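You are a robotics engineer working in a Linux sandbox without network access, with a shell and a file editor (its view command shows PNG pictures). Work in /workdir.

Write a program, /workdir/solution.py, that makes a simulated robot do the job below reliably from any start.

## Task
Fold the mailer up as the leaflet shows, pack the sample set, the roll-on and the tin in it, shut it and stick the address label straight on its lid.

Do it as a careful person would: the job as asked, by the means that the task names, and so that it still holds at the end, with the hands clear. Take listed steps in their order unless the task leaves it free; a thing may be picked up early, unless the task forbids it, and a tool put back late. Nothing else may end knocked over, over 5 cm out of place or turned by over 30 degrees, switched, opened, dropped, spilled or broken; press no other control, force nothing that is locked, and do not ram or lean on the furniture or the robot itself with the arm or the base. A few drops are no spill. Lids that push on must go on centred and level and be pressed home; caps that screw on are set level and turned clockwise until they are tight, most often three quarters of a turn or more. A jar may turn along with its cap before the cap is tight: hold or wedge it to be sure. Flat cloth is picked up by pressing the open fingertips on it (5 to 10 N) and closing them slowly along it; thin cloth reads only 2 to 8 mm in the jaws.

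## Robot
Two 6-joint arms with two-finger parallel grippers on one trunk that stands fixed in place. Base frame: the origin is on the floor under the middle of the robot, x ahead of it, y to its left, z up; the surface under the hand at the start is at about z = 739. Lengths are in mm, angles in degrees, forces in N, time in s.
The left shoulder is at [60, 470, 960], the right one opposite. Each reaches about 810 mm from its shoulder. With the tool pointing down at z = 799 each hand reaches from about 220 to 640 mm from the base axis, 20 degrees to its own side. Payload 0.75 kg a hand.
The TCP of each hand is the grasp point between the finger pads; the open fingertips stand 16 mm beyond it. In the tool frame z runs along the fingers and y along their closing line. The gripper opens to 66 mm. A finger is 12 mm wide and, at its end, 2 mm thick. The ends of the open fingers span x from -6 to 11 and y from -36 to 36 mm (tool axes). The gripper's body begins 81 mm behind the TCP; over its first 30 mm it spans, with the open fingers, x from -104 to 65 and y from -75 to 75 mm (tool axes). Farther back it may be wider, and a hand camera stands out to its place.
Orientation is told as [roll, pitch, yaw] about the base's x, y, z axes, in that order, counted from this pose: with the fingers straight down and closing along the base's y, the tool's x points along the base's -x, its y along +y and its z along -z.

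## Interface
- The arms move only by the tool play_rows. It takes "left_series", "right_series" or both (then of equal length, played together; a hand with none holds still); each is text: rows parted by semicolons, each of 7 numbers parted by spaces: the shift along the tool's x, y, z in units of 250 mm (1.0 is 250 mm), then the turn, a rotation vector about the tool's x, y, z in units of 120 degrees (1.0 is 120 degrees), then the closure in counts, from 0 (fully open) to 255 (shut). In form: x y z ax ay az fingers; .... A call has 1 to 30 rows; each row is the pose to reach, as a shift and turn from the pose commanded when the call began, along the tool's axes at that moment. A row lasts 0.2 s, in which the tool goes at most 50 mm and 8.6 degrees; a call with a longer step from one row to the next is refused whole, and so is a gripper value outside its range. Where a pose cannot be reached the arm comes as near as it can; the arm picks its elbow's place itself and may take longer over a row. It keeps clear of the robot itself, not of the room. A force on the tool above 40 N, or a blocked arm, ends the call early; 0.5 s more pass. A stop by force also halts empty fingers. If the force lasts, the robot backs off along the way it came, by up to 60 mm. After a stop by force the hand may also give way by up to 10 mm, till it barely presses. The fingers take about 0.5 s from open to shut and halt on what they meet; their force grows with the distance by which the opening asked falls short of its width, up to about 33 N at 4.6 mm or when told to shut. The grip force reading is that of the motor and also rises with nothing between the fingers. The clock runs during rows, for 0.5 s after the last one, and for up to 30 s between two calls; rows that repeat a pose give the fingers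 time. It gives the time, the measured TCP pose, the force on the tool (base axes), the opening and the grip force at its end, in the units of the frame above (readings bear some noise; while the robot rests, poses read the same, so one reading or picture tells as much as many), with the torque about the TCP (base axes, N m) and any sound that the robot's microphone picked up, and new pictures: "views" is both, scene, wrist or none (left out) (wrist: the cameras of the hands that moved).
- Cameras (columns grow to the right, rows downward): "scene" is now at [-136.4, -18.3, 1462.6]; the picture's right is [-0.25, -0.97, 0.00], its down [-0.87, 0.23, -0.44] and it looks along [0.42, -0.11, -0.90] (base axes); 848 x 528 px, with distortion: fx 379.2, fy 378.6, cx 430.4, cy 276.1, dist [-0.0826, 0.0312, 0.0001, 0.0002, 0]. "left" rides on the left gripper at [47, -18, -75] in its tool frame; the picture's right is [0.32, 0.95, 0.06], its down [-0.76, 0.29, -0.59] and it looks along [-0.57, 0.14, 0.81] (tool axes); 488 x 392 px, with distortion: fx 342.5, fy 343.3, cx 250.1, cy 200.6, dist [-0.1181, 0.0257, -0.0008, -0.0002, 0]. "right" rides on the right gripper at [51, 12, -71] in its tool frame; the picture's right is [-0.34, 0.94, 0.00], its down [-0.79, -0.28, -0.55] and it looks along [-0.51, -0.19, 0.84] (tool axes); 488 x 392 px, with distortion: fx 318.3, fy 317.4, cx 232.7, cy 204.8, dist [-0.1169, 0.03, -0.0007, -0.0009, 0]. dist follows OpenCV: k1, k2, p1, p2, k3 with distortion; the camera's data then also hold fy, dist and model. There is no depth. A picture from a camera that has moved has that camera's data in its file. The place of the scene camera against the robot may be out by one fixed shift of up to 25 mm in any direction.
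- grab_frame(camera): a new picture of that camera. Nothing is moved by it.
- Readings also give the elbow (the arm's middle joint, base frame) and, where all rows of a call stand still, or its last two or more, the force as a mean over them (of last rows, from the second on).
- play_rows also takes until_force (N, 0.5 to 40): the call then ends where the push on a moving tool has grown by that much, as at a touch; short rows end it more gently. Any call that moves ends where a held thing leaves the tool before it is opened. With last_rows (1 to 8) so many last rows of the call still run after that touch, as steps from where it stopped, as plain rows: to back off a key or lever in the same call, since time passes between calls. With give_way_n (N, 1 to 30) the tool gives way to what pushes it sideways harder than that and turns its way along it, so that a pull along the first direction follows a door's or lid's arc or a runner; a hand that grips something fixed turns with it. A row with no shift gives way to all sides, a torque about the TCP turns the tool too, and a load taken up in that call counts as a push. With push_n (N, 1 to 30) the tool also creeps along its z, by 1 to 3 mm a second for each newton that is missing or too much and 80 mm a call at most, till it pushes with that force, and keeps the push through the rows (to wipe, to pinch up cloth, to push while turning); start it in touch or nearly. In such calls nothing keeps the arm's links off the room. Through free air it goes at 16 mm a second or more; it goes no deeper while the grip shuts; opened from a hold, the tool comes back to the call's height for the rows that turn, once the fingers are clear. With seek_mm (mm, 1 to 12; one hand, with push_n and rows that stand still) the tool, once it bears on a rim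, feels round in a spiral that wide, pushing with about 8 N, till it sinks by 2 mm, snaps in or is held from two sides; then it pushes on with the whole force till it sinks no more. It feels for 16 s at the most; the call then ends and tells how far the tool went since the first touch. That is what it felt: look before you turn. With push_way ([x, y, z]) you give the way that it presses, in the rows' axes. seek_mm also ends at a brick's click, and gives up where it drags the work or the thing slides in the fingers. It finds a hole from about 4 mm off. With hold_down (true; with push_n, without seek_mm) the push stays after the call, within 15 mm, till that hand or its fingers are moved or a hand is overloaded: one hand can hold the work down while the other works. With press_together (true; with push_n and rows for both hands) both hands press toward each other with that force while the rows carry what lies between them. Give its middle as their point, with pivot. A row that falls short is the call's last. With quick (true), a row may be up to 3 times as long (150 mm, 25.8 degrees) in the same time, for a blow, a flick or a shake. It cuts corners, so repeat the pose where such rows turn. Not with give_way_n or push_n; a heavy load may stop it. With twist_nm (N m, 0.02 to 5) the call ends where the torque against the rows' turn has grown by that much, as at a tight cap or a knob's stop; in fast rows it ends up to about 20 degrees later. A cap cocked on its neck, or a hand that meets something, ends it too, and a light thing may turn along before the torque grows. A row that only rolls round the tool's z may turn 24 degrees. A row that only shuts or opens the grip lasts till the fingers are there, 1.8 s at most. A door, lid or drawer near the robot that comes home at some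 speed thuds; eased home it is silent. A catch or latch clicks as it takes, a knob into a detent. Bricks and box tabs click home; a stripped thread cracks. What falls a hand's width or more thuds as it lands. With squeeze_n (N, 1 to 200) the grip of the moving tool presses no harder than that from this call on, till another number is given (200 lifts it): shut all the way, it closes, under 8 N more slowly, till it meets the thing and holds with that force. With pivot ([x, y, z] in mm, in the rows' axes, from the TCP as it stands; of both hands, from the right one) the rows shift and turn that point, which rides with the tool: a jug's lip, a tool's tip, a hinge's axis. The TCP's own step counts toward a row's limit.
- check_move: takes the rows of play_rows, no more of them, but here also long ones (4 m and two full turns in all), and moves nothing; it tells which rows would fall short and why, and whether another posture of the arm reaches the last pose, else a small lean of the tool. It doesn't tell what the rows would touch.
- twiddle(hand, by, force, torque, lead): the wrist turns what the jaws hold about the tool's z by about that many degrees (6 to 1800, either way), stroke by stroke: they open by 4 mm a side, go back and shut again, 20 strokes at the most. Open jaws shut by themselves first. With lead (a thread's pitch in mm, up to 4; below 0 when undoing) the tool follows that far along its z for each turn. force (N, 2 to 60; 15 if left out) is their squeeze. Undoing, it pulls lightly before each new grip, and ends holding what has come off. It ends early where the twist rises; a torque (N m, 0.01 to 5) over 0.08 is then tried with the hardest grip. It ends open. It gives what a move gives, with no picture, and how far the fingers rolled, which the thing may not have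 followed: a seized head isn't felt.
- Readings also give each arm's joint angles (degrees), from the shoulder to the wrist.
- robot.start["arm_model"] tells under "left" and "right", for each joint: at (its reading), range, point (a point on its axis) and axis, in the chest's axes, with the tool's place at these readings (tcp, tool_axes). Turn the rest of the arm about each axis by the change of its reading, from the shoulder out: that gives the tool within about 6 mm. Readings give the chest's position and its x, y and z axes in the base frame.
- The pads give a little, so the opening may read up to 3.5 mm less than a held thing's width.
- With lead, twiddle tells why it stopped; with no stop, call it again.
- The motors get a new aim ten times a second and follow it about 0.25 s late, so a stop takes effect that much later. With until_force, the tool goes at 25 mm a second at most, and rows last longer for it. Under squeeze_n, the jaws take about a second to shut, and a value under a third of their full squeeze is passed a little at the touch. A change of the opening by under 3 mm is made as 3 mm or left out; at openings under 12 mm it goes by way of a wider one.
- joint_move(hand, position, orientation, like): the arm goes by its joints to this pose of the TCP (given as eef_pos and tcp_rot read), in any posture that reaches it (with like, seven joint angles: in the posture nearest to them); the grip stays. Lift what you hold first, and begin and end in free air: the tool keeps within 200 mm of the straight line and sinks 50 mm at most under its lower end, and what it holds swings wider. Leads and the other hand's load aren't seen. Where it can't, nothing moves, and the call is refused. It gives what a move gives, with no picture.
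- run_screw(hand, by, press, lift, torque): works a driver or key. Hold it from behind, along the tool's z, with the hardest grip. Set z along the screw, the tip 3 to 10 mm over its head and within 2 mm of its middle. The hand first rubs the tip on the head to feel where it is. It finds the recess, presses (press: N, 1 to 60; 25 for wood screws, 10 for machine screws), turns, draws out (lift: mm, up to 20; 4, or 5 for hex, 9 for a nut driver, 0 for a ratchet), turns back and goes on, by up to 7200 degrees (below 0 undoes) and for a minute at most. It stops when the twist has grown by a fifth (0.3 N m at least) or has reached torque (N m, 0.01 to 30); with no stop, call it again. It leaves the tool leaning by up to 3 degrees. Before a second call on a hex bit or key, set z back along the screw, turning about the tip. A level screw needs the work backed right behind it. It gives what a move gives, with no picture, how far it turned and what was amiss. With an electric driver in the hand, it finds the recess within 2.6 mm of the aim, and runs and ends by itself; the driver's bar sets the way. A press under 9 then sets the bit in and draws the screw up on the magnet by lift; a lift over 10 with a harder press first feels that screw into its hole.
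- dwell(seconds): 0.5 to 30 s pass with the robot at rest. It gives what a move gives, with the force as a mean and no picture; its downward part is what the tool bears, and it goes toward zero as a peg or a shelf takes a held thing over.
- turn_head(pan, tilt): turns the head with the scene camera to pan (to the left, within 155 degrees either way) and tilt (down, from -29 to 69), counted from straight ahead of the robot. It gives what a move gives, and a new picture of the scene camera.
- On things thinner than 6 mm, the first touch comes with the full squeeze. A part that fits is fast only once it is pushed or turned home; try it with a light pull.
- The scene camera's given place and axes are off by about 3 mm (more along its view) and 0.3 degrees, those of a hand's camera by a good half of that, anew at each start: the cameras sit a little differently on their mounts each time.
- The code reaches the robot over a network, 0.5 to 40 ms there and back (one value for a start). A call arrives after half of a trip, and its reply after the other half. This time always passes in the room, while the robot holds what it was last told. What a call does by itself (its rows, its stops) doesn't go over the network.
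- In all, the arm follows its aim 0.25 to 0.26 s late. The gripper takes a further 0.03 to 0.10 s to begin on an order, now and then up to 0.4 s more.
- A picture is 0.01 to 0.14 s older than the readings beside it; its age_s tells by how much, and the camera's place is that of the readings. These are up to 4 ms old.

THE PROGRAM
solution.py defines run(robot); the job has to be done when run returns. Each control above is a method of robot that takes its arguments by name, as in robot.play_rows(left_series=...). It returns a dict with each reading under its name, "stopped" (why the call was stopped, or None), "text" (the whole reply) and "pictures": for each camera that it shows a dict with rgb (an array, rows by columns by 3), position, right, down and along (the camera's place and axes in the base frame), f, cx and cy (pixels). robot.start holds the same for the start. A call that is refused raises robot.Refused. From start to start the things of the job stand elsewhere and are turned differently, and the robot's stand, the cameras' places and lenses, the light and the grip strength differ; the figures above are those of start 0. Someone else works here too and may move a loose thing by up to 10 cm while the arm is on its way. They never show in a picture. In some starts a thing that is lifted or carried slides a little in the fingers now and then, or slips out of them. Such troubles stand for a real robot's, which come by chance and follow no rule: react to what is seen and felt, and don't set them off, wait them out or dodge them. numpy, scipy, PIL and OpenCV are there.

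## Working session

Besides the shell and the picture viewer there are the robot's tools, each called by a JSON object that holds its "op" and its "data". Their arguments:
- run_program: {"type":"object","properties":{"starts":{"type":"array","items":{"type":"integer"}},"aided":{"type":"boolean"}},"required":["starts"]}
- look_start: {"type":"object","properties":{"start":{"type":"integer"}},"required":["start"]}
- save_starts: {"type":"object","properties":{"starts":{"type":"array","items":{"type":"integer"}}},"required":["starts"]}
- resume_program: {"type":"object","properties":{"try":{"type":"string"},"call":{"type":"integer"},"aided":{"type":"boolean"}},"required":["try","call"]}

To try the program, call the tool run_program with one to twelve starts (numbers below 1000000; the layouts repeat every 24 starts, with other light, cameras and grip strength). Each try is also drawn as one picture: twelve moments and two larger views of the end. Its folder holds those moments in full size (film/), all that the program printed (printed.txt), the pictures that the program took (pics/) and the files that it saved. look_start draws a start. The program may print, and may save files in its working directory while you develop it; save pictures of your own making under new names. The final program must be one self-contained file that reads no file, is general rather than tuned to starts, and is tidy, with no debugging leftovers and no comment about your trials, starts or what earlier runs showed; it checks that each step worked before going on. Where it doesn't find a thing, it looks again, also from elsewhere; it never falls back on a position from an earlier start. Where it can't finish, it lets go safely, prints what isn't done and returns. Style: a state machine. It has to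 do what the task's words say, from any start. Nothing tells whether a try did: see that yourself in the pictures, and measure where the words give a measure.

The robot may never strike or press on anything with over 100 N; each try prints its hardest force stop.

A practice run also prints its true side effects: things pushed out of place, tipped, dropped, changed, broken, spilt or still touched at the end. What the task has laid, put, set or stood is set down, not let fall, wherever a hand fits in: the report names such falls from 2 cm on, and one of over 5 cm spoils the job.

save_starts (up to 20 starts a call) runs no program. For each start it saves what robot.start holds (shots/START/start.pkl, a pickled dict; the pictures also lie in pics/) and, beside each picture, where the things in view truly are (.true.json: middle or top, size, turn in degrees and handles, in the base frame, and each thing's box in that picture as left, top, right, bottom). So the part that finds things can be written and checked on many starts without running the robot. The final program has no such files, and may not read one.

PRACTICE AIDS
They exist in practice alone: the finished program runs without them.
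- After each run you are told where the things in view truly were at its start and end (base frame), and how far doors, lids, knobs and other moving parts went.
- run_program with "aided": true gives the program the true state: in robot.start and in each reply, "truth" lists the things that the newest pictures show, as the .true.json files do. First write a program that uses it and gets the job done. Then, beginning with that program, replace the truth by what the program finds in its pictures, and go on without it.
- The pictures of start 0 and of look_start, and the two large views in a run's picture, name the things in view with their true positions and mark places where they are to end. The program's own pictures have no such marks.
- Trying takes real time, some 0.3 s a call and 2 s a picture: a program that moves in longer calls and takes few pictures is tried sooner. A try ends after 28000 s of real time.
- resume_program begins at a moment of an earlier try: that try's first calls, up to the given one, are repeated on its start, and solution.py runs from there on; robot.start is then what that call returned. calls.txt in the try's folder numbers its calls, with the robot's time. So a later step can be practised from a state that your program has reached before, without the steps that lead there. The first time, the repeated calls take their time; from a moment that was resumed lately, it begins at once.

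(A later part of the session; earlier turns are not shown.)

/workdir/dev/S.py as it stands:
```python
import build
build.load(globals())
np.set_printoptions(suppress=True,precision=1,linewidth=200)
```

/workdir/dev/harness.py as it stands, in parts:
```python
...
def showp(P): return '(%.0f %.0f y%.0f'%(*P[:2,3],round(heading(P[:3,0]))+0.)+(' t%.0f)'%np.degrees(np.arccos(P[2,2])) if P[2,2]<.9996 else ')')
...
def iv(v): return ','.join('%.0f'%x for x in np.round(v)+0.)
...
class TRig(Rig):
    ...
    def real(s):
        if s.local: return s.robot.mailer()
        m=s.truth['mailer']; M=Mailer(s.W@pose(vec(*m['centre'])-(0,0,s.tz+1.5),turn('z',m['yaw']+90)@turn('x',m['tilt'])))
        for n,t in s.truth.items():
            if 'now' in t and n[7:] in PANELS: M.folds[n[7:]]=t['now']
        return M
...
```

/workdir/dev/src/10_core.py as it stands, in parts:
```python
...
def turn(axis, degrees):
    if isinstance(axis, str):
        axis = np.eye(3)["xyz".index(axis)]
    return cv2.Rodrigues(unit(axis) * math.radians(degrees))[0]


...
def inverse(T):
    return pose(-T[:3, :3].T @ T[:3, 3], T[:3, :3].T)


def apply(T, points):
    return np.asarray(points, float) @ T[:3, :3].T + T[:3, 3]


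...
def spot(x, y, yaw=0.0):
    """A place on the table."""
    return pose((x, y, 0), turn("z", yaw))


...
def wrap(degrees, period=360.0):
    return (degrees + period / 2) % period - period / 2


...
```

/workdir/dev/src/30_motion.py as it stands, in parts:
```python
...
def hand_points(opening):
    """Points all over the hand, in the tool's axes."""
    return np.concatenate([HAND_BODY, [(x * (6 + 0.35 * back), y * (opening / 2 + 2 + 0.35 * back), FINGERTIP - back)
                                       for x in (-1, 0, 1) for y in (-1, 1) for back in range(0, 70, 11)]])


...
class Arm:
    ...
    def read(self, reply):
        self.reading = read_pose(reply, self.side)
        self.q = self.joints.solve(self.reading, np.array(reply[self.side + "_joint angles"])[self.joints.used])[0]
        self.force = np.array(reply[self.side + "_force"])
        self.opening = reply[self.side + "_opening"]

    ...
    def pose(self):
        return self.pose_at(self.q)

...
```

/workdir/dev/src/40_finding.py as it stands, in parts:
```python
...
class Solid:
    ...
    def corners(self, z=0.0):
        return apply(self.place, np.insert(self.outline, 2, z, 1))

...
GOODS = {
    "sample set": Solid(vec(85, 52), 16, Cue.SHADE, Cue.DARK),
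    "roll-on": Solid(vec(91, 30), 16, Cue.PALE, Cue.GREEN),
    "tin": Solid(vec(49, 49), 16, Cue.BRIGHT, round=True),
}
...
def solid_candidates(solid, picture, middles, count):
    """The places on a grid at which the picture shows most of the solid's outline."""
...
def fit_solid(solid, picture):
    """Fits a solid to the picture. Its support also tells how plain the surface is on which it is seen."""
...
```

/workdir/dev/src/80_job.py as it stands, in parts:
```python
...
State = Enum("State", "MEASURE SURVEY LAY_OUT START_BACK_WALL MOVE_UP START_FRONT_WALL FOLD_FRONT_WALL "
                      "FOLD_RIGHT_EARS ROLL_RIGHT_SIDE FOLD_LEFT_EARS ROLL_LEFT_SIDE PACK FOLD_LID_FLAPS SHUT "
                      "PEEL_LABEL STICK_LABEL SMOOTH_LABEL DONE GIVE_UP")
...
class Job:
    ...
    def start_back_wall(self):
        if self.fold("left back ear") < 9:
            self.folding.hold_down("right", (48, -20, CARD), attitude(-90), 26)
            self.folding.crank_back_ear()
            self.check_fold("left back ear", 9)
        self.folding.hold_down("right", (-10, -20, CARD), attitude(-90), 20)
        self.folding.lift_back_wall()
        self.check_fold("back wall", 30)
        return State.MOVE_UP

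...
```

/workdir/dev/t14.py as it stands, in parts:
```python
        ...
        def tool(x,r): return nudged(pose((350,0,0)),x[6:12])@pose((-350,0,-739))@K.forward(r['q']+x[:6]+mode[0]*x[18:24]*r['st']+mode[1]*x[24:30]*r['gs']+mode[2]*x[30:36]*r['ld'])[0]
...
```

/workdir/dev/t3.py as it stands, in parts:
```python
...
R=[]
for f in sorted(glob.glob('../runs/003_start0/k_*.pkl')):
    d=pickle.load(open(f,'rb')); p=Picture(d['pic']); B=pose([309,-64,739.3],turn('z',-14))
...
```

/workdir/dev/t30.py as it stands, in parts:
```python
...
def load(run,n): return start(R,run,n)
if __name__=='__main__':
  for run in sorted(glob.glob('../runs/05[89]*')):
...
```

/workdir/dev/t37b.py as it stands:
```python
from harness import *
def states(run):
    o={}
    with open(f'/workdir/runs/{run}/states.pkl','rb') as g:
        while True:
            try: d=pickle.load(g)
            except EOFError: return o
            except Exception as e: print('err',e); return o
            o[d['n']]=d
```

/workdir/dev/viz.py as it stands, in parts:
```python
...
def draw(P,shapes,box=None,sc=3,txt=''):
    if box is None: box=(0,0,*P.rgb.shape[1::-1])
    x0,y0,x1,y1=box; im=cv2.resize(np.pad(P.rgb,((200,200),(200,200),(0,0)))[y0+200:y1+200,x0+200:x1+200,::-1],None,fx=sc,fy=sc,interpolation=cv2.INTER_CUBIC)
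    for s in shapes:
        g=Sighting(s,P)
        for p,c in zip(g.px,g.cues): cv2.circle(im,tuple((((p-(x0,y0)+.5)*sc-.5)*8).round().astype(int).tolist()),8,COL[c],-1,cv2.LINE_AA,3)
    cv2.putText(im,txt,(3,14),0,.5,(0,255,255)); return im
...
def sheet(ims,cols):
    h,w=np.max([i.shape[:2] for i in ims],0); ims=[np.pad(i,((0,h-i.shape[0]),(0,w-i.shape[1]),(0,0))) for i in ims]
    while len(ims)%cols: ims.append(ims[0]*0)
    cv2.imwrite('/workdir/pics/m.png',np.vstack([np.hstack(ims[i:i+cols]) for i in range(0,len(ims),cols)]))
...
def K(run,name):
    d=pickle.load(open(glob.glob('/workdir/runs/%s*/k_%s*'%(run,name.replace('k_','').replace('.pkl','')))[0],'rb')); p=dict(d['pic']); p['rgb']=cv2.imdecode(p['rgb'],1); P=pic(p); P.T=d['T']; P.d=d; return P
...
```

```bash
cd /workdir/dev && cat > t43.py <<'EOF'
# goods inside the mailer: v spans after each call in PACK when something changes
from t37b import *
import glob
for run in sorted(sum((glob.glob('../runs/'+g) for g in sys.argv[1].split(',')),[])):
    S_=states(run[8:]); o=[]; last={}
    for n in sorted(S_):
        d=S_[n]
        if not d['keep'] or d['keep']['state'] not in('PACK','FOLD_LID_FLAPS','SHUT'): continue
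        m=d['truth']['mailer']; M=inverse(spot(*m['centre'][:2],m['yaw']+90)); c=''
        if m['n']!=n: continue
        for k in GOODS:
            t=d['truth'][k]; p=apply(M,t['centre'])-(0,0,d['tz'])
            if t['n']==n and abs(p[0])<60 and abs(p[1])<95 and p[2]<13.5:
                yaw=wrap(t['yaw']-m['yaw']-90,180); h=t['size'][1]/2 if k=='tin' else (abs(sin(yaw))*t['size'][0]+cos(yaw)*t['size'][1])/2
                if k not in last or abs(p[1]-last[k])>1.8: c+=' %s[%.0f,%.0f]'%(k[0],p[1]-h,p[1]+h); last[k]=p[1]
        if c: o.append('%d o%.0f%s'%(n,d['arms']['left'].opening,c))
    print(run[9:].replace('_start','/'),' | '.join(o))
EOF
python3 t43.py '063*,064*,065*'
```

```text
63/24 435 o35 r[48,77] | 463 o54 t[-70,-22] | 490 o51 s[-13,41] | 491 o59 r[53,83] t[-73,-25]
63/25 445 o59 t[23,75] | 473 o59 s[-74,-22] | 500 o28 r[-14,15] | 501 o36 s[-78,-26] t[26,78] | 523 o2 t[28,80]
63/26 460 o38 r[46,77] | 488 o59 s[-73,-21] | 515 o49 t[-12,38] | 516 o56 s[-76,-22] r[51,83]
63/27 456 o38 r[45,76] | 484 o59 s[-71,-19] | 511 o48 t[-13,36] | 512 o56 s[-76,-22] r[49,81] | 586 o30 t[-10,38]
63/29 482 o55 t[22,70] | 510 o59 s[-73,-19] | 538 o39 r[-15,19] t[25,73]
63/30 443 o56 t[25,74] | 471 o59 s[-75,-23] | 498 o30 r[-17,19] | 499 o38 s[-80,-26] t[30,79] | 500 o66 t[32,81]
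63/4 437 o53 t[26,72] | 465 o59 s[-75,-23] | 493 o38 s[-77,-25] r[-14,17] | 494 o66 t[28,74]
63/9 439 o39 r[39,71] | 467 o53 t[-73,-27] | 502 o59 s[-20,32] r[43,75] t[-76,-30] | 503 o66 r[45,77]
64/31 433 o49 t[27,73] | 461 o57 s[-76,-22] | 488 o28 r[-13,17] | 559 o30 t[29,75]
64/32 435 o57 s[24,78] | 470 o34 r[-74,-44] | 498 o51 r[-76,-46] t[-36,12]
64/33 431 o51 t[21,67] | 459 o36 r[-73,-41] | 496 o57 s[-35,17] r[-84,-44] t[28,74] | 497 o66 t[31,77] | 593 o30 r[-85,-47]
64/34 436 o57 s[21,73] | 464 o56 t[-76,-24] | 492 o36 s[22,76] r[-16,16]
64/35 
64/48 435 o34 r[45,74] | 463 o51 t[-73,-25] | 490 o51 s[-15,37] | 491 o57 r[49,78]
64/49 436 o57 t[12,64] | 464 o56 s[-74,-22]
64/54 435 o57 s[26,78] | 463 o53 t[-72,-23] | 491 o37 r[-16,22]
65/35 529 o57 s[25,79] | 571 o53 t[-74,-26] | 607 o29 r[-15,15] | 608 o35 r[-17,13] t[-78,-30]
65/50 469 o34 r[43,75] | 496 o52 r[45,77] | 497 o56 s[-74,-22] | 524 o48 t[-16,34] | 525 o53 s[-79,-27] | 526 o66 r[46,82] t[-13,37]
65/51 
65/52 443 o51 t[27,73] | 471 o56 s[-72,-20] | 498 o30 r[-10,20] | 499 o36 s[-75,-21] t[33,79]
65/53 470 o52 t[26,74] | 498 o56 s[-76,-22] | 525 o31 r[-15,19] | 526 o37 t[29,77]
65/55 469 o51 t[26,72] | 470 o66 t[28,74] | 497 o60 s[-75,-21] | 525 o34 r[-12,18]
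65/56 479 o56 s[22,76] | 480 o66 s[24,78] | 514 o33 r[-75,-45] | 542 o51 r[-79,-47] t[-37,10]
65/57 459 o36 r[44,76] | 487 o50 t[-73,-27] | 521 o51 s[-17,35] | 522 o56 r[45,79]
65/58 482 o56 s[22,76] | 510 o37 r[-76,-42] | 538 o56 r[-89,-45] t[-39,13] | 539 o66 s[25,79] t[-37,15] | 643 o30 s[27,81]
65/59 488 o35 r[46,76] | 516 o57 s[-75,-21] | 543 o48 t[-10,38] | 544 o54 s[-77,-23] r[54,90] | 659 o30 r[52,88]
```

```bash
cd /workdir/dev && cat > t44.py <<'EOF'
from viz import *
from harness import *
run='065_start51'; ims=[]
for k in ('126_scene','130_left','137_left','141_left','145_left'):
    P=K(run,k); t=P.d['truth']['sample set']; g=replace(GOODS['sample set'],place=spot(*apply(P.d['W'],t['centre'])[:2],t['yaw']))
    f=fit_solid(g,P); b=max((fit_solid(c,P) for c in solid_candidates(g,P,GOODS_AREA,4)),key=lambda f:f.support)
    ims.append(draw(P,[f.shape],(200,150,444,346+0) if 'scene' in k else None,2 if 'scene' in k else 1,'%s %.2f best %.2f %s'%(k,f.support,b.support,showp(b.shape.place))))
sheet(ims,3)
EOF
python3 t44.py; sed -n 32,135p src/40_finding.py; grep -n "DECK" src/*.py
```

```text
    foot: Cue = Cue.HIDDEN
    round: bool = False
    place: np.ndarray = field(default_factory=lambda: np.eye(4))

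    @property
    def outline(self):
        if self.round:
            return self.size[0] / 2 * np.array([(cos(angle), sin(angle)) for angle in range(0, 360, 10)])
        return rectangle(*self.size)

    def corners(self, z=0.0):
        return apply(self.place, np.insert(self.outline, 2, z, 1))

    def edges(self):
        """Marks along the top's outline, then along the foot's."""
        first = self.corners()
        second = np.roll(first, -1, 0)
        count = 36 // len(first)
        foot = np.concatenate([first + (second - first) * (i + 1) / (count + 1) for i in range(count)])
        along = np.tile((second - first) / np.linalg.norm(second - first, axis=1, keepdims=True), (2 * count, 1))
        return np.concatenate([foot + (0, 0, self.height), foot]), along, np.cross(along, (0, 0, 1))

    def seen_in(self, picture):
        points, _, outward = self.edges()
        near = np.sum((picture.eye - points) * outward, 1) > 0.1 * np.linalg.norm(picture.eye - points, axis=1)
        top = np.arange(len(points)) < len(points) / 2
        return np.zeros_like(points), np.where(top, np.where(near & bool(self.foot), Cue.BRIGHT, self.rim), np.where(near, self.foot, Cue.HIDDEN))

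    def moved(self, place):
        return replace(self, place=place)

    def turned(self, degrees):
        return self.moved(self.place @ spot(0, 0, degrees))

    def varied(self, change):
        return replace(self, place=self.place @ spot(*change[:3]), size=self.size + change[3:5], height=self.height + change[5])


GOODS = {
    "sample set": Solid(vec(85, 52), 16, Cue.SHADE, Cue.DARK),
    "roll-on": Solid(vec(91, 30), 16, Cue.PALE, Cue.GREEN),
    "tin": Solid(vec(49, 49), 16, Cue.BRIGHT, round=True),
}
LABEL = Solid(vec(80, 56), 75.5, Cue.PAPER)
LABEL_GRIP = 29


def solid_candidates(solid, picture, middles, count):
    """The places on a grid at which the picture shows most of the solid's outline."""
    margin = math.ceil(np.linalg.norm(solid.size) / 2 / middles.step)
    grid = Grid(middles.low - margin * middles.step, middles.xy[-1, -1] + (margin + 0.5) * middles.step, middles.step)
    toward_eye = picture.eye[:2] - grid.xy
    levels = [(grid.points(z), cue) for z, cue in ((solid.height, solid.rim), (0, solid.foot)) if cue]
    levels = [(picture.project(points), [picture.project(points + step) for step in grid.step * np.eye(3)[:2]], cue) for points, cue in levels]
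    shown = []
    for angle in range(0, 360, 15):
        responses = [picture.response(cue, px, (by_x - px) * cos(angle) + (by_y - px) * sin(angle)) for px, (by_x, by_y), cue in levels]
        response = np.where(toward_eye @ (cos(angle), sin(angle)) > 0, responses[-1], responses[0])
        shown.append(np.clip(response, -0.5, 1))
    rows, columns = middles.xy.shape[:2]
    yaws = [0] if solid.round else range(-90, 90, 5)
    scores = np.zeros((len(yaws), rows, columns), np.float32)
    for score, yaw in zip(scores, yaws):
        points, _, outward = solid.moved(spot(0, 0, yaw)).edges()
        for (i, j), direction in zip((points[points[:, 2] == 0, :2] / grid.step).round().astype(int) + margin, outward):
            score += shown[round(heading(direction) / 15) % len(shown)][i:i + rows, j:j + columns]
    best, candidates = scores.max(0), []
    for _ in range(count):
        cell = np.unravel_index(best.argmax(), best.shape)
        candidates.append(solid.moved(spot(*middles.xy[cell], yaws[scores[(slice(None), *cell)].argmax()])))
        best[np.linalg.norm(middles.xy - middles.xy[cell], axis=-1) < 15] = 0
    return candidates


def fit_solid(solid, picture):
    """Fits a solid to the picture. Its support also tells how plain the surface is on which it is seen."""
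    pixel = np.linalg.norm(solid.place[:3, 3] - picture.eye) / picture.K[0, 0]
    reaches = [max(2, round(millimetres / pixel)) for millimetres in (5, 4, 2.5, 2)]
    fit = fit_edges(solid.varied, [5, 5, 5, *(0.03 * solid.size), 0.5], [picture], reaches)
    points, _, outward = fit.shape.edges()
    outermost = (np.sum((picture.eye - points) * outward, 1) > 0) == (np.arange(len(points)) >= len(points) / 2)
    around = picture.project(points + outward * (4 + 2 * pixel))[outermost]
    return replace(fit, support=fit.support * (1 - 0.5 * np.mean(picture.at(picture.busy, around))))


def fit_held_label(label, pinch, picture):
    """Fits the label's shift, turn, droop and height against the place where it is pinched."""
    def build(change):
        droop = pose((0, 0, change[4]), turn("y", 6 + change[3]))
        return replace(label, height=0, place=pinch @ spot(*change[:3]) @ droop @ spot(LABEL_GRIP, 0))

    def fitted(guess):
        fit = fit_edges(lambda change: build(guess + change), [5, 5, 6, 3, 1.5], [picture], (14, 10, 6, 4, 3))
        return replace(fit, values=guess + fit.values)

    guesses = [vec(0, shift, yaw, 0, 0) for shift in (0, -8, 8) for yaw in (0, -12, 12, -24, 24)]
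    return max(map(fitted, guesses), key=lambda fit: fit.support)


def match_outline(mailer, picture, yaws, reach):
    """Shifts and turns the mailer over the table till it best covers the card in the picture."""
    span, step = 440, 4
    middle = apply(mailer.place, (110, 0, 0))[:2]
    points = Grid(middle - span - reach, middle + span + reach - 1, step).points()
src/10_core.py:21:DECK_CORNER = (190, 600, 840)
src/50_eyes.py:168:        boxes = {"deck": (self.rig.arms["left"].footing, (0, -600, 0), DECK_CORNER),
```

View /workdir/pics/m.png

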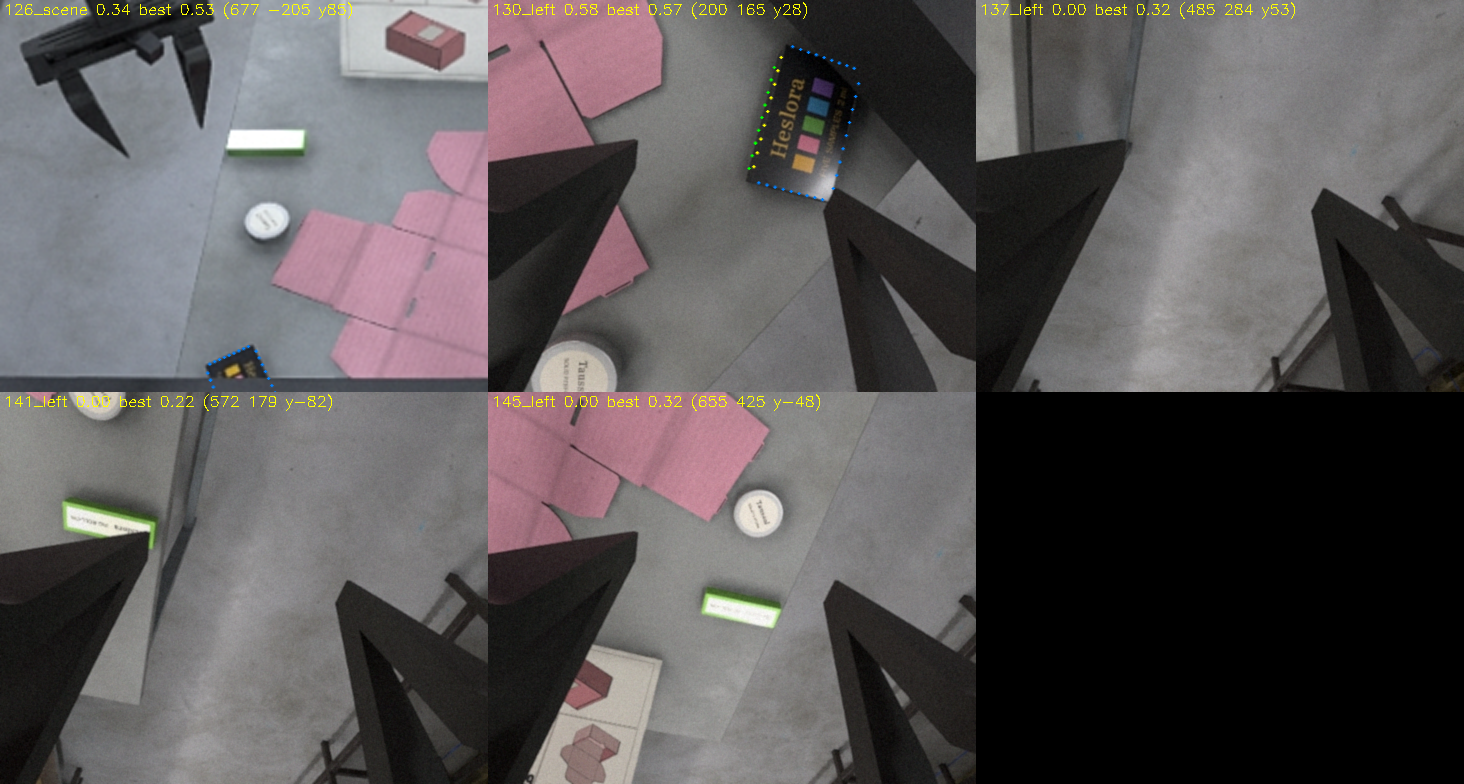

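```bash
cd /workdir/dev && ./show 065_start35 178 208 150 | grep -v "hold_down\|touch_down\|release"; ./show 065_start35 256 306 330 | grep "lift_front\|slide_blank:1[45]" | sed -E "s/\{'right hand out of reach.*//" | cut -c1-130; grep -o "START_FRONT_WALL: right.*" ../runs/065_start35/out.txt | cut -c60-420;  ./show 065_start50 103 108 120; grep -o "LAY_OUT: left.*" ../runs/065_start50/out.txt | cut -c60-520
```

```text
  180 236s crank_back_ear:173  q 37,4,103,8,66,31
  181 239s crank_back_ear:173  [L lag -1,1,2 F -6,7,-1 o66]
# 184 crank_back_ear:173 (302 -127 y2)  ERR 0,0,0 
  185 242s crank_back_ear:174  [L lag -1,-2,0 F -1,2,12 o66]
  186 244s crank_back_ear:177  [L lag 3,2,0 F -2,8,1 o66]
  187 246s crank_back_ear:179 (301 -130 y1) lbe:6 [L lag -16,-9,-9 F -6,10,1 o66]
  188 247s crank_back_ear:180  [L lag 0,0,4 F 6,-9,-3 o66]
  189 248s crank_back_ear:181  [L lag 1,1,3 F -1,0,-3 o66]
# 192 crank_back_ear:181 (301 -130 y1) lbe:6 ERR 0,0,0 
  193 253s crank_back_ear:181  [L lag -2,0,2 F 4,-4,0 o66]START_BACK_WALL: the left back ear stands at 6 degrees
#! recover
## 193 253s START_BACK_WALL 
  204 266s crank_back_ear:173  q 36,3,104,9,66,30
  205 268s crank_back_ear:173  [L lag -2,1,2 F -7,8,0 o66]
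# 208 crank_back_ear:173 (301 -130 y1)  ERR 0,0,0 
  258 359s slide_blank:144  [L lag -3,0,2 F 4,-4,0 o0] [R lag 0,-2,-1 F 3,4,0 o0]
# 259 slide_blank:145 (397 39 y0)  ERR -1,1,1 
  260 361s lift_front_wall:220  q 38,-10,123,4,40,-59
  261 364s lift_front_wall:220 bw:33 [R lag -1,2,1 F -2,-6,1 o66]
# 264 lift_front_wall:220 (397 39 y0)  ERR -1,1,0 
  265 367s lift_front_wall:221  q 18,-5,115,17,66,97
  266 369s lift_front_wall:221 lid:-1 [L lag -1,0,-1 F -4,4,0 o66]
# 269 lift_front_wall:221 (397 39 y0) bw:33 ERR -1,1,0 
  270 372s lift_front_wall:222  
  277 383s lift_front_wall:220  q 37,-10,123,3,40,-59
  278 386s lift_front_wall:220  [R lag 0,2,3 F -1,-6,0 o66]
# 281 lift_front_wall:220 (397 39 y0)  ERR -1,0,1 
  282 388s lift_front_wall:221  q 19,-6,116,17,66,97
  283 390s lift_front_wall:221  [L lag -2,1,-1 F -5,4,0 o66]
# 286 lift_front_wall:221 (397 39 y0) bw:33 ERR -1,1,0 
  287 394s lift_front_wall:222  
  294 405s lift_front_wall:220  q 38,-10,123,4,40,-60
  295 407s lift_front_wall:220  [R lag -2,-1,0 F -2,-7,0 o66]
# 298 lift_front_wall:220 (397 39 y0)  ERR -1,0,0 
  299 410s lift_front_wall:221  q 18,-5,115,17,66,97
  300 412s lift_front_wall:221  [L lag -2,3,-2 F -4,4,0 o66]
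# 303 lift_front_wall:221 (397 39 y0) bw:33 ERR -1,1,0 
  304 415s lift_front_wall:222  
  305 418s lift_front_wall:223 (399 39 y0 t12) bw:31 [L lag 0,-1,-1 F -7,5,3 o66]
  306 419s lift_front_wall:224 (400 39 y0 t13) bw:30 [R lag 1,0,4 F -2,-7,1 o66]
  103 149s come_over:115  q 39,-13,135,16,12,-22
  104 153s come_over:116  [L lag -3,-4,-1 F -6,7,2 o0]
  105 155s touch_down:118  [L lag 1,-1,3 F 5,-5,8 o0]
  106 156s touch_down:119  [L lag 0,0,0 F 5,-6,5 o0]
#! left drag:127 room j2 15 jump 51
  107 159s drag:127 samp(474,59,8 y-124 t0) [L lag -3,2,1 F 6,-5,1 o0]
#! left draw_nearer:162 room j2 27 jump 75
  108 160s draw_nearer:162  {'left hand out of reach, approached as far as the arm can': "row 4 (row 4: the arm can't ta
#! recover
```

```bash
cd /workdir/dev && for a in "55 95 103" "56 120 126" "56 452 458" "58 143 150"; do set -- $a; ./show 065_start$1 $2 $3 135 | grep "carry\|pick_up:18"; echo; done
```

```text
  96 130s pick_up:180  [L lag 0,-2,-1 F -3,2,2 o57]
  97 131s pick_up:181 samp(471,148,8 y94 t0)
  98 132s carry:191 samp(471,148,38 y94 t0) [L lag -1,-1,1 F 3,-2,-4 o51]
  99 133s carry:191 samp(467,115,8 y93 t0) [L lag -1,-2,0 F -5,4,2 o48]
  100 134s carry:191  (left tool) [L lag 0,0,0 F 2,-1,0 o36]
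  101 136s carry:195  [L lag -1,1,0 F -1,0,0 o12]LAY_OUT: the move was stopped: stopped in row 1 (left hand): the held thing left the t

  121 155s pick_up:180 samp(409,243,8 y113 t0) [L lag -2,0,-1 F -1,0,2 o51]
  122 157s pick_up:181 
  123 158s carry:191 samp(409,244,8 y113 t0) (left tool) [L lag 0,0,0 F 0,0,0 o29]
  124 160s carry:195  [L lag 0,0,0 F -1,0,0 o0]LAY_OUT: the move was stopped: stopped in row 2 (left hand): the held thing left the too

  452 751s pick_up:180 samp(274,310,8 y90 t0) [L lag -2,2,-1 F -2,0,1 o51]
  453 752s pick_up:181 
  454 753s carry:191 samp(275,308,38 y90 t0) [L lag -1,0,0 F -1,0,-4 o52]
  455 754s carry:191 samp(275,308,8 y91 t0) (left tool) [L lag 0,0,0 F -2,2,1 o24]
  456 756s carry:195  [L lag 0,0,0 F -1,1,1 o1]PACK: the move was stopped: stopped in row 1 (left hand): the held thing left the tool; 

  144 181s pick_up:180 tin(375,243,8 y-70 t0) [L lag 2,-2,0 F -2,1,2 o50]
  145 182s pick_up:181 
  146 183s carry:191 tin(372,244,38 y-71 t0) [L lag -1,-1,0 F 3,-1,-4 o50]
  147 186s carry:191 tin(451,216,8 y-62 t0) (left tool) [L lag 0,0,0 F -2,1,0 o25]
  148 187s carry:195  [L lag 1,0,0 F 2,0,-1 o0]LAY_OUT: the move was stopped: stopped in row 4 (left hand): the held thing left the too
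```

```bash
cd /workdir/dev && grep -a -o "would meet.\{0,200\}" ../runs/065_start35/out.txt | cut -c1-200; grep -a -o "can't take.\{0,300\}" ../runs/065_start50/out.txt | head -1; grep -a -c "out of reach" ../runs/06[3-5]*/out.txt | grep -v ":0"; cat > t45.py <<'EOF'
# margin of the commanded and of the true hand to the deck, by caller
from t37b import *
import glob,collections
R=collections.defaultdict(list)
for run in sorted(sum((glob.glob('../runs/'+g) for g in sys.argv[1].split(',')),[])):
    S_=states(run[8:]); by={int(m[1]):m[2] for m in re.finditer(r'(?m)^  (\d+) \d+s (\w+):',open(run+'/out.txt').read())}; r={}
    for n,d in S_.items():
        for h,a in d['arms'].items():
            for kind,T in (('cmd',a.command),('true',inverse(a.footing)@a.pose)):
                p=apply(T,hand_points(a.opening)); g=np.linalg.norm(p-np.clip(p,(0,-600,0),DECK_CORNER),axis=1).min(); k=(by.get(n),h[0],kind)
                if g<r.get(k,30) and n in by: r[k]=g
    for k,g in r.items(): R[k].append(round(g))
for k in sorted(R): print(*k,sorted(R[k]))
EOF
python3 t45.py '063*,064*,065*'
```

```text
would meet the robot's body; short by 7.0 mm and 0.0 degrees)"} [R lag 0,0,0 F 0,-1,2 o66]START_FRONT_WALL: the move was stopped: right hand out of reach, approached as far as the arm can: row 4 (row 
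would meet the robot's body; short by 7.0 mm and 0.0 degrees)
would meet the robot's body; short by 8.0 mm and 0.0 degrees)"} [R lag 0,0,0 F 1,0,1 o66]START_FRONT_WALL: the move was stopped: right hand out of reach, approached as far as the arm can: row 4 (row 4
would meet the robot's body; short by 8.0 mm and 0.0 degrees)
would meet the robot's body; short by 3.0 mm and 0.0 degrees)"} [R lag -3,-2,2 F -1,-2,1 o66]
can't take that pose from this posture; short by 19.0 mm and 1.0 degrees)"} [L lag 0,0,0 F 5,-4,-3 o0]LAY_OUT: the move was stopped: left hand out of reach, approached as far as the arm can: row 4 (row 4: the arm can't take that pose from this posture; short by 19.0 mm and 1.0 degrees)
../runs/063_start26/out.txt:1
../runs/063_start27/out.txt:1
../runs/065_start35/out.txt:3
../runs/065_start50/out.txt:1
../runs/065_start59/out.txt:1
carry l cmd [8, 11, 12, 13, 13, 13, 16, 28]
carry l true [4, 9, 9, 9, 13, 15, 15, 27, 27, 28, 28, 29]
dab r cmd [14, 15, 18, 19, 19, 19, 20, 20, 21, 21, 21, 24, 24, 24, 25, 25, 25, 26, 26, 26, 26, 29]
dab r true [15, 16, 17, 18, 18, 18, 18, 19, 20, 20, 22, 22, 22, 22, 23, 23, 23, 26, 27, 27, 28, 29, 29]
fold_front_wall r cmd [8, 9, 10, 10, 11, 12, 12, 13, 13, 14, 14, 15, 16, 17, 17, 17, 21, 22, 23, 24, 24, 25, 25, 26]
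fold_front_wall r true [6, 6, 8, 10, 10, 10, 11, 11, 13, 13, 13, 13, 14, 14, 14, 15, 17, 17, 18, 18, 18, 19, 19, 20]
lift_back_wall r cmd [11, 11, 12, 13, 16, 16, 16, 17, 18, 18, 18, 19, 19, 19, 19, 19, 20, 21, 21, 21, 22, 23, 27, 30]
lift_back_wall r true [15, 18, 18, 18, 20, 21, 21, 22, 23, 24, 24, 25, 26, 26, 27, 28, 28, 28, 29, 29, 30]
lift_front_wall r cmd [0, 0, 0, 0, 0, 0, 0, 0, 0, 0, 0, 0, 0, 0, 0, 0, 0, 0, 3, 3, 4, 4, 6, 8]
lift_front_wall r true [0, 0, 0, 0, 0, 0, 0, 0, 0, 0, 0, 0, 0, 0, 0, 0, 0, 0, 0, 0, 0, 0, 0, 0]
peel r cmd [0, 1, 18, 25, 25]
peel r true [5, 5, 16, 24, 24, 28]
pick_up l cmd [4, 5, 8, 9, 13, 13, 14, 15, 17, 18, 20, 22, 25, 26, 26]
pick_up l true [3, 3, 5, 7, 11, 12, 13, 15, 16, 17, 19, 20, 20, 22, 23, 27]
press_lid r cmd [24, 26, 29, 29, 30]
raise_side l cmd [18, 19, 20, 20, 20, 20, 20, 22, 24, 25, 26, 26, 26, 27, 27, 27]
raise_side l true [19, 21, 22, 22, 24, 25, 25, 26, 26, 27, 28, 28, 28, 29, 29, 29, 29, 30]
release l cmd [26, 28]
release l true [22, 23]
release r cmd [0, 21, 23, 26, 26, 27, 28, 29, 30, 30, 30, 30]
release r true [0, 16, 19, 20, 21, 22, 22, 22, 24, 24, 24, 26, 27, 27, 28, 29, 29, 29, 29, 30, 30]
roll_side l cmd [15, 15, 15, 16, 16, 16, 19, 20, 21, 21, 21, 22, 22, 23, 24, 26, 26, 29]
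roll_side l true [25, 25, 27, 27, 28, 28, 29, 29, 29, 29, 30]
roll_side r cmd [20, 22, 24, 29, 30]
seat_side l cmd [10, 11, 12, 13, 14, 15, 15, 16, 19, 19, 19, 20, 20, 20, 22, 22, 23, 23, 25, 27, 28, 28]
seat_side l true [28]
seat_side r cmd [8, 9, 9, 11, 11, 16, 16, 17, 17, 17, 19, 19, 20, 21, 23, 26, 26, 27, 27, 28, 28]
seat_side r true [26, 29, 29, 29, 30, 30]
slide_blank r cmd [11, 11, 12, 13, 16, 16, 16, 17, 18, 18, 18, 19, 19, 19, 19, 19, 20, 21, 21, 21, 22, 23, 27, 30]
slide_blank r true [15, 18, 18, 18, 20, 21, 21, 22, 23, 24, 24, 25, 26, 26, 28, 28, 28, 28, 29, 29, 30]
stick r cmd [0, 0, 0, 1, 2, 2, 3, 3, 3, 4, 4, 6, 7, 7, 7, 8, 8, 9, 10, 10, 11, 12, 18]
stick r true [0, 0, 0, 1, 1, 1, 2, 4, 5, 5, 5, 7, 8, 9, 9, 10, 10, 10, 11, 11, 16, 17, 20]
touch_down r cmd [6, 6, 8, 11, 11, 12, 16, 17, 18, 18, 18, 19, 19, 19, 19, 19, 20, 21, 21, 21, 22, 23, 27, 30]
touch_down r true [12, 14, 15, 17, 18, 18, 19, 21, 22, 22, 22, 25, 26, 26, 27, 28, 28, 29, 29, 29]
```

```bash
cd /workdir/dev && grep -a "out of reach" ../runs/063_start2[67]/out.txt ../runs/065_start59/out.txt | sed -E "s/\{'.*\(row/ (row/" | cut -c1-190; cat > t46.py <<'EOF'
from t37b import *
import glob,collections
def signed(T,o):
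    P=hand_points(o); p=apply(T,P); d=p[:,[0,2]]-(190,840); s=np.where((d<0).all(1),d.max(1),np.linalg.norm(np.maximum(d,0),axis=1)); i=s.argmin(); return s[i],P[i],p[i]
if __name__=='__main__':
 for run in sorted(sum((glob.glob('../runs/'+g) for g in sys.argv[1].split(',')),[])):
    S_=states(run[8:]); by={int(m[1]):m[2] for m in re.finditer(r'(?m)^  (\d+) \d+s (\w+:\d+)',open(run+'/out.txt').read())}; o=''
    for f in ('lift_front_wall','stick','peel'):
        c=[(*signed(d['arms']['right'].command,d['arms']['right'].opening),by[n]) for n,d in S_.items() if by.get(n,'').startswith(f+':')]
        if c:
            s,P,p,b=min(c,key=lambda c:c[0])
            if s<3: o+=' | %s %.0f tool(%s) at(%s)'%(b[-9:],s,iv(P),iv(p[[0,2]]))
    print(run[9:].replace('_start','/'),o)
EOF
python3 t46.py '063*,065*'
```

```text
../runs/063_start26/out.txt:  107 157s draw_nearer:155 samp(473,59,8 y-124 t0)  (row 4: the arm can't take that pose from this posture; short by 20.0 mm and 0.0 degrees)
../runs/063_start27/out.txt:  181 230s crank_back_ear:179 lbe:37  (row 9: the arm would meet the other arm; short by 4.0 mm and 1.0 degrees)'} [L lag 0,7,-9 F -4,16,7 o66]
../runs/065_start59/out.txt:  264 358s lift_front_wall:222   (row 4: the arm would meet the robot's body; short by 5.0 mm and 0.0 degrees)"} [R lag 0,0,2 F 0,-2,3 o66]
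63/24  | _wall:222 -1 tool(4,75,-85) at(189,836) | peel:253 1 tool(-22,-75,-97) at(190,841)
63/25  | _wall:222 -5 tool(17,75,-97) at(185,835)
63/26  | _wall:222 -8 tool(-22,75,-85) at(181,832) | stick:293 3 tool(17,-75,-97) at(193,819)
63/27  | _wall:222 -1 tool(-22,75,-85) at(189,836)
63/29  | _wall:222 -2 tool(4,75,-85) at(188,838)
63/30  | stick:293 1 tool(-22,-75,-97) at(191,822)
63/4  | _wall:222 -5 tool(-22,75,-85) at(184,835)
63/9  | _wall:222 -0 tool(-9,75,-97) at(188,840)
65/35  | _wall:222 -10 tool(-22,75,-73) at(180,829)
65/50  | _wall:222 -8 tool(-22,75,-85) at(181,832) | stick:300 -3 tool(-22,-75,-97) at(187,817)
65/51 
65/52  | _wall:222 -5 tool(-22,75,-85) at(185,834)
65/53  | _wall:222 -1 tool(4,75,-85) at(189,838) | stick:300 -4 tool(-22,-75,-97) at(186,827)
65/55  | _wall:222 -9 tool(-9,75,-85) at(179,831) | stick:300 2 tool(-22,-75,-97) at(192,818)
65/56 
65/57  | _wall:222 -1 tool(4,75,-97) at(189,836)
65/58 
65/59  | _wall:222 -11 tool(-22,75,-73) at(177,829)
```

```bash
cd /workdir/dev && cat > t47.py <<'EOF'
from t37b import *
import glob
for run in sorted(sum((glob.glob('../runs/'+g) for g in sys.argv[1].split(',')),[])):
    S_=states(run[8:]); by={int(m[1]):m[2] for m in re.finditer(r'(?m)^  (\d+) \d+s (\w+):',open(run+'/out.txt').read())}; c=[]
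    for n,d in S_.items():
        if by.get(n)!='lift_front_wall': continue
        r=TRig.__new__(TRig); r.__dict__.update(d,local=False); M=r.real(); L=d['keep']['eyes']['leaflet']
        p=apply(inverse(L@pose(axes=turn('x',-20))),np.concatenate(M.corners())); c.append((-p[:,1].max(),M.folds['back wall'],showp(M.place),np.concatenate(M.corners())[p[:,1].argmax()]))
    if c: g,bw,pl,pt=min(c,key=lambda c:c[0]); print(run[9:].replace('_start','/'),'leaflet',showp(L),'gap %.0f bw %.0f'%(g,bw),pl,iv(pt))
EOF
python3 t47.py '063*,065*'
```

```text
63/24 leaflet (632 -46 y-90) gap 16 bw 34 (396 40 y1) 665,-17,138
63/25 leaflet (660 -77 y-93) gap 38 bw 32 (397 39 y0 t10) 669,-44,130
63/26 leaflet (681 -136 y-98) gap 66 bw 32 (396 39 y1 t11) 670,-41,129
63/27 leaflet (643 -102 y-96) gap 23 bw 31 (398 39 y0 t10) 671,-44,128
63/29 leaflet (620 -29 y-89) gap 1 bw 33 (396 38 y0) 666,99,135
63/30 leaflet (670 -93 y-94) gap 42 bw 31 (398 38 y0 t10) 673,-44,124
63/4 leaflet (664 -95 y-95) gap 42 bw 31 (396 40 y0 t11) 670,-45,127
63/9 leaflet (641 -105 y-96) gap 26 bw 32 (397 42 y0 t10) 668,-42,132
65/35 leaflet (668 -90 y-94) gap 37 bw 30 (400 39 y0 t13) 676,-49,121
65/50 leaflet (683 -127 y-97) gap 62 bw 31 (397 38 y0 t12) 672,-48,124
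65/52 leaflet (667 -98 y-95) gap 47 bw 32 (397 40 y0 t11) 669,-45,130
65/53 leaflet (620 -32 y-89) gap 2 bw 33 (395 39 y0) 665,100,136
65/55 leaflet (656 -120 y-97) gap 40 bw 33 (397 34 y1 t13) 669,-50,130
65/56 leaflet (624 -62 y-92) gap 2 bw 32 (397 38 y1 t11) 669,-43,130
65/57 leaflet (643 -105 y-96) gap 24 bw 31 (396 39 y0 t11) 670,-46,128
65/58 leaflet (641 -46 y-90) gap 24 bw 33 (396 39 y1) 666,-17,136
65/59 leaflet (668 -90 y-94) gap 41 bw 32 (400 38 y0 t14) 672,-53,127
```

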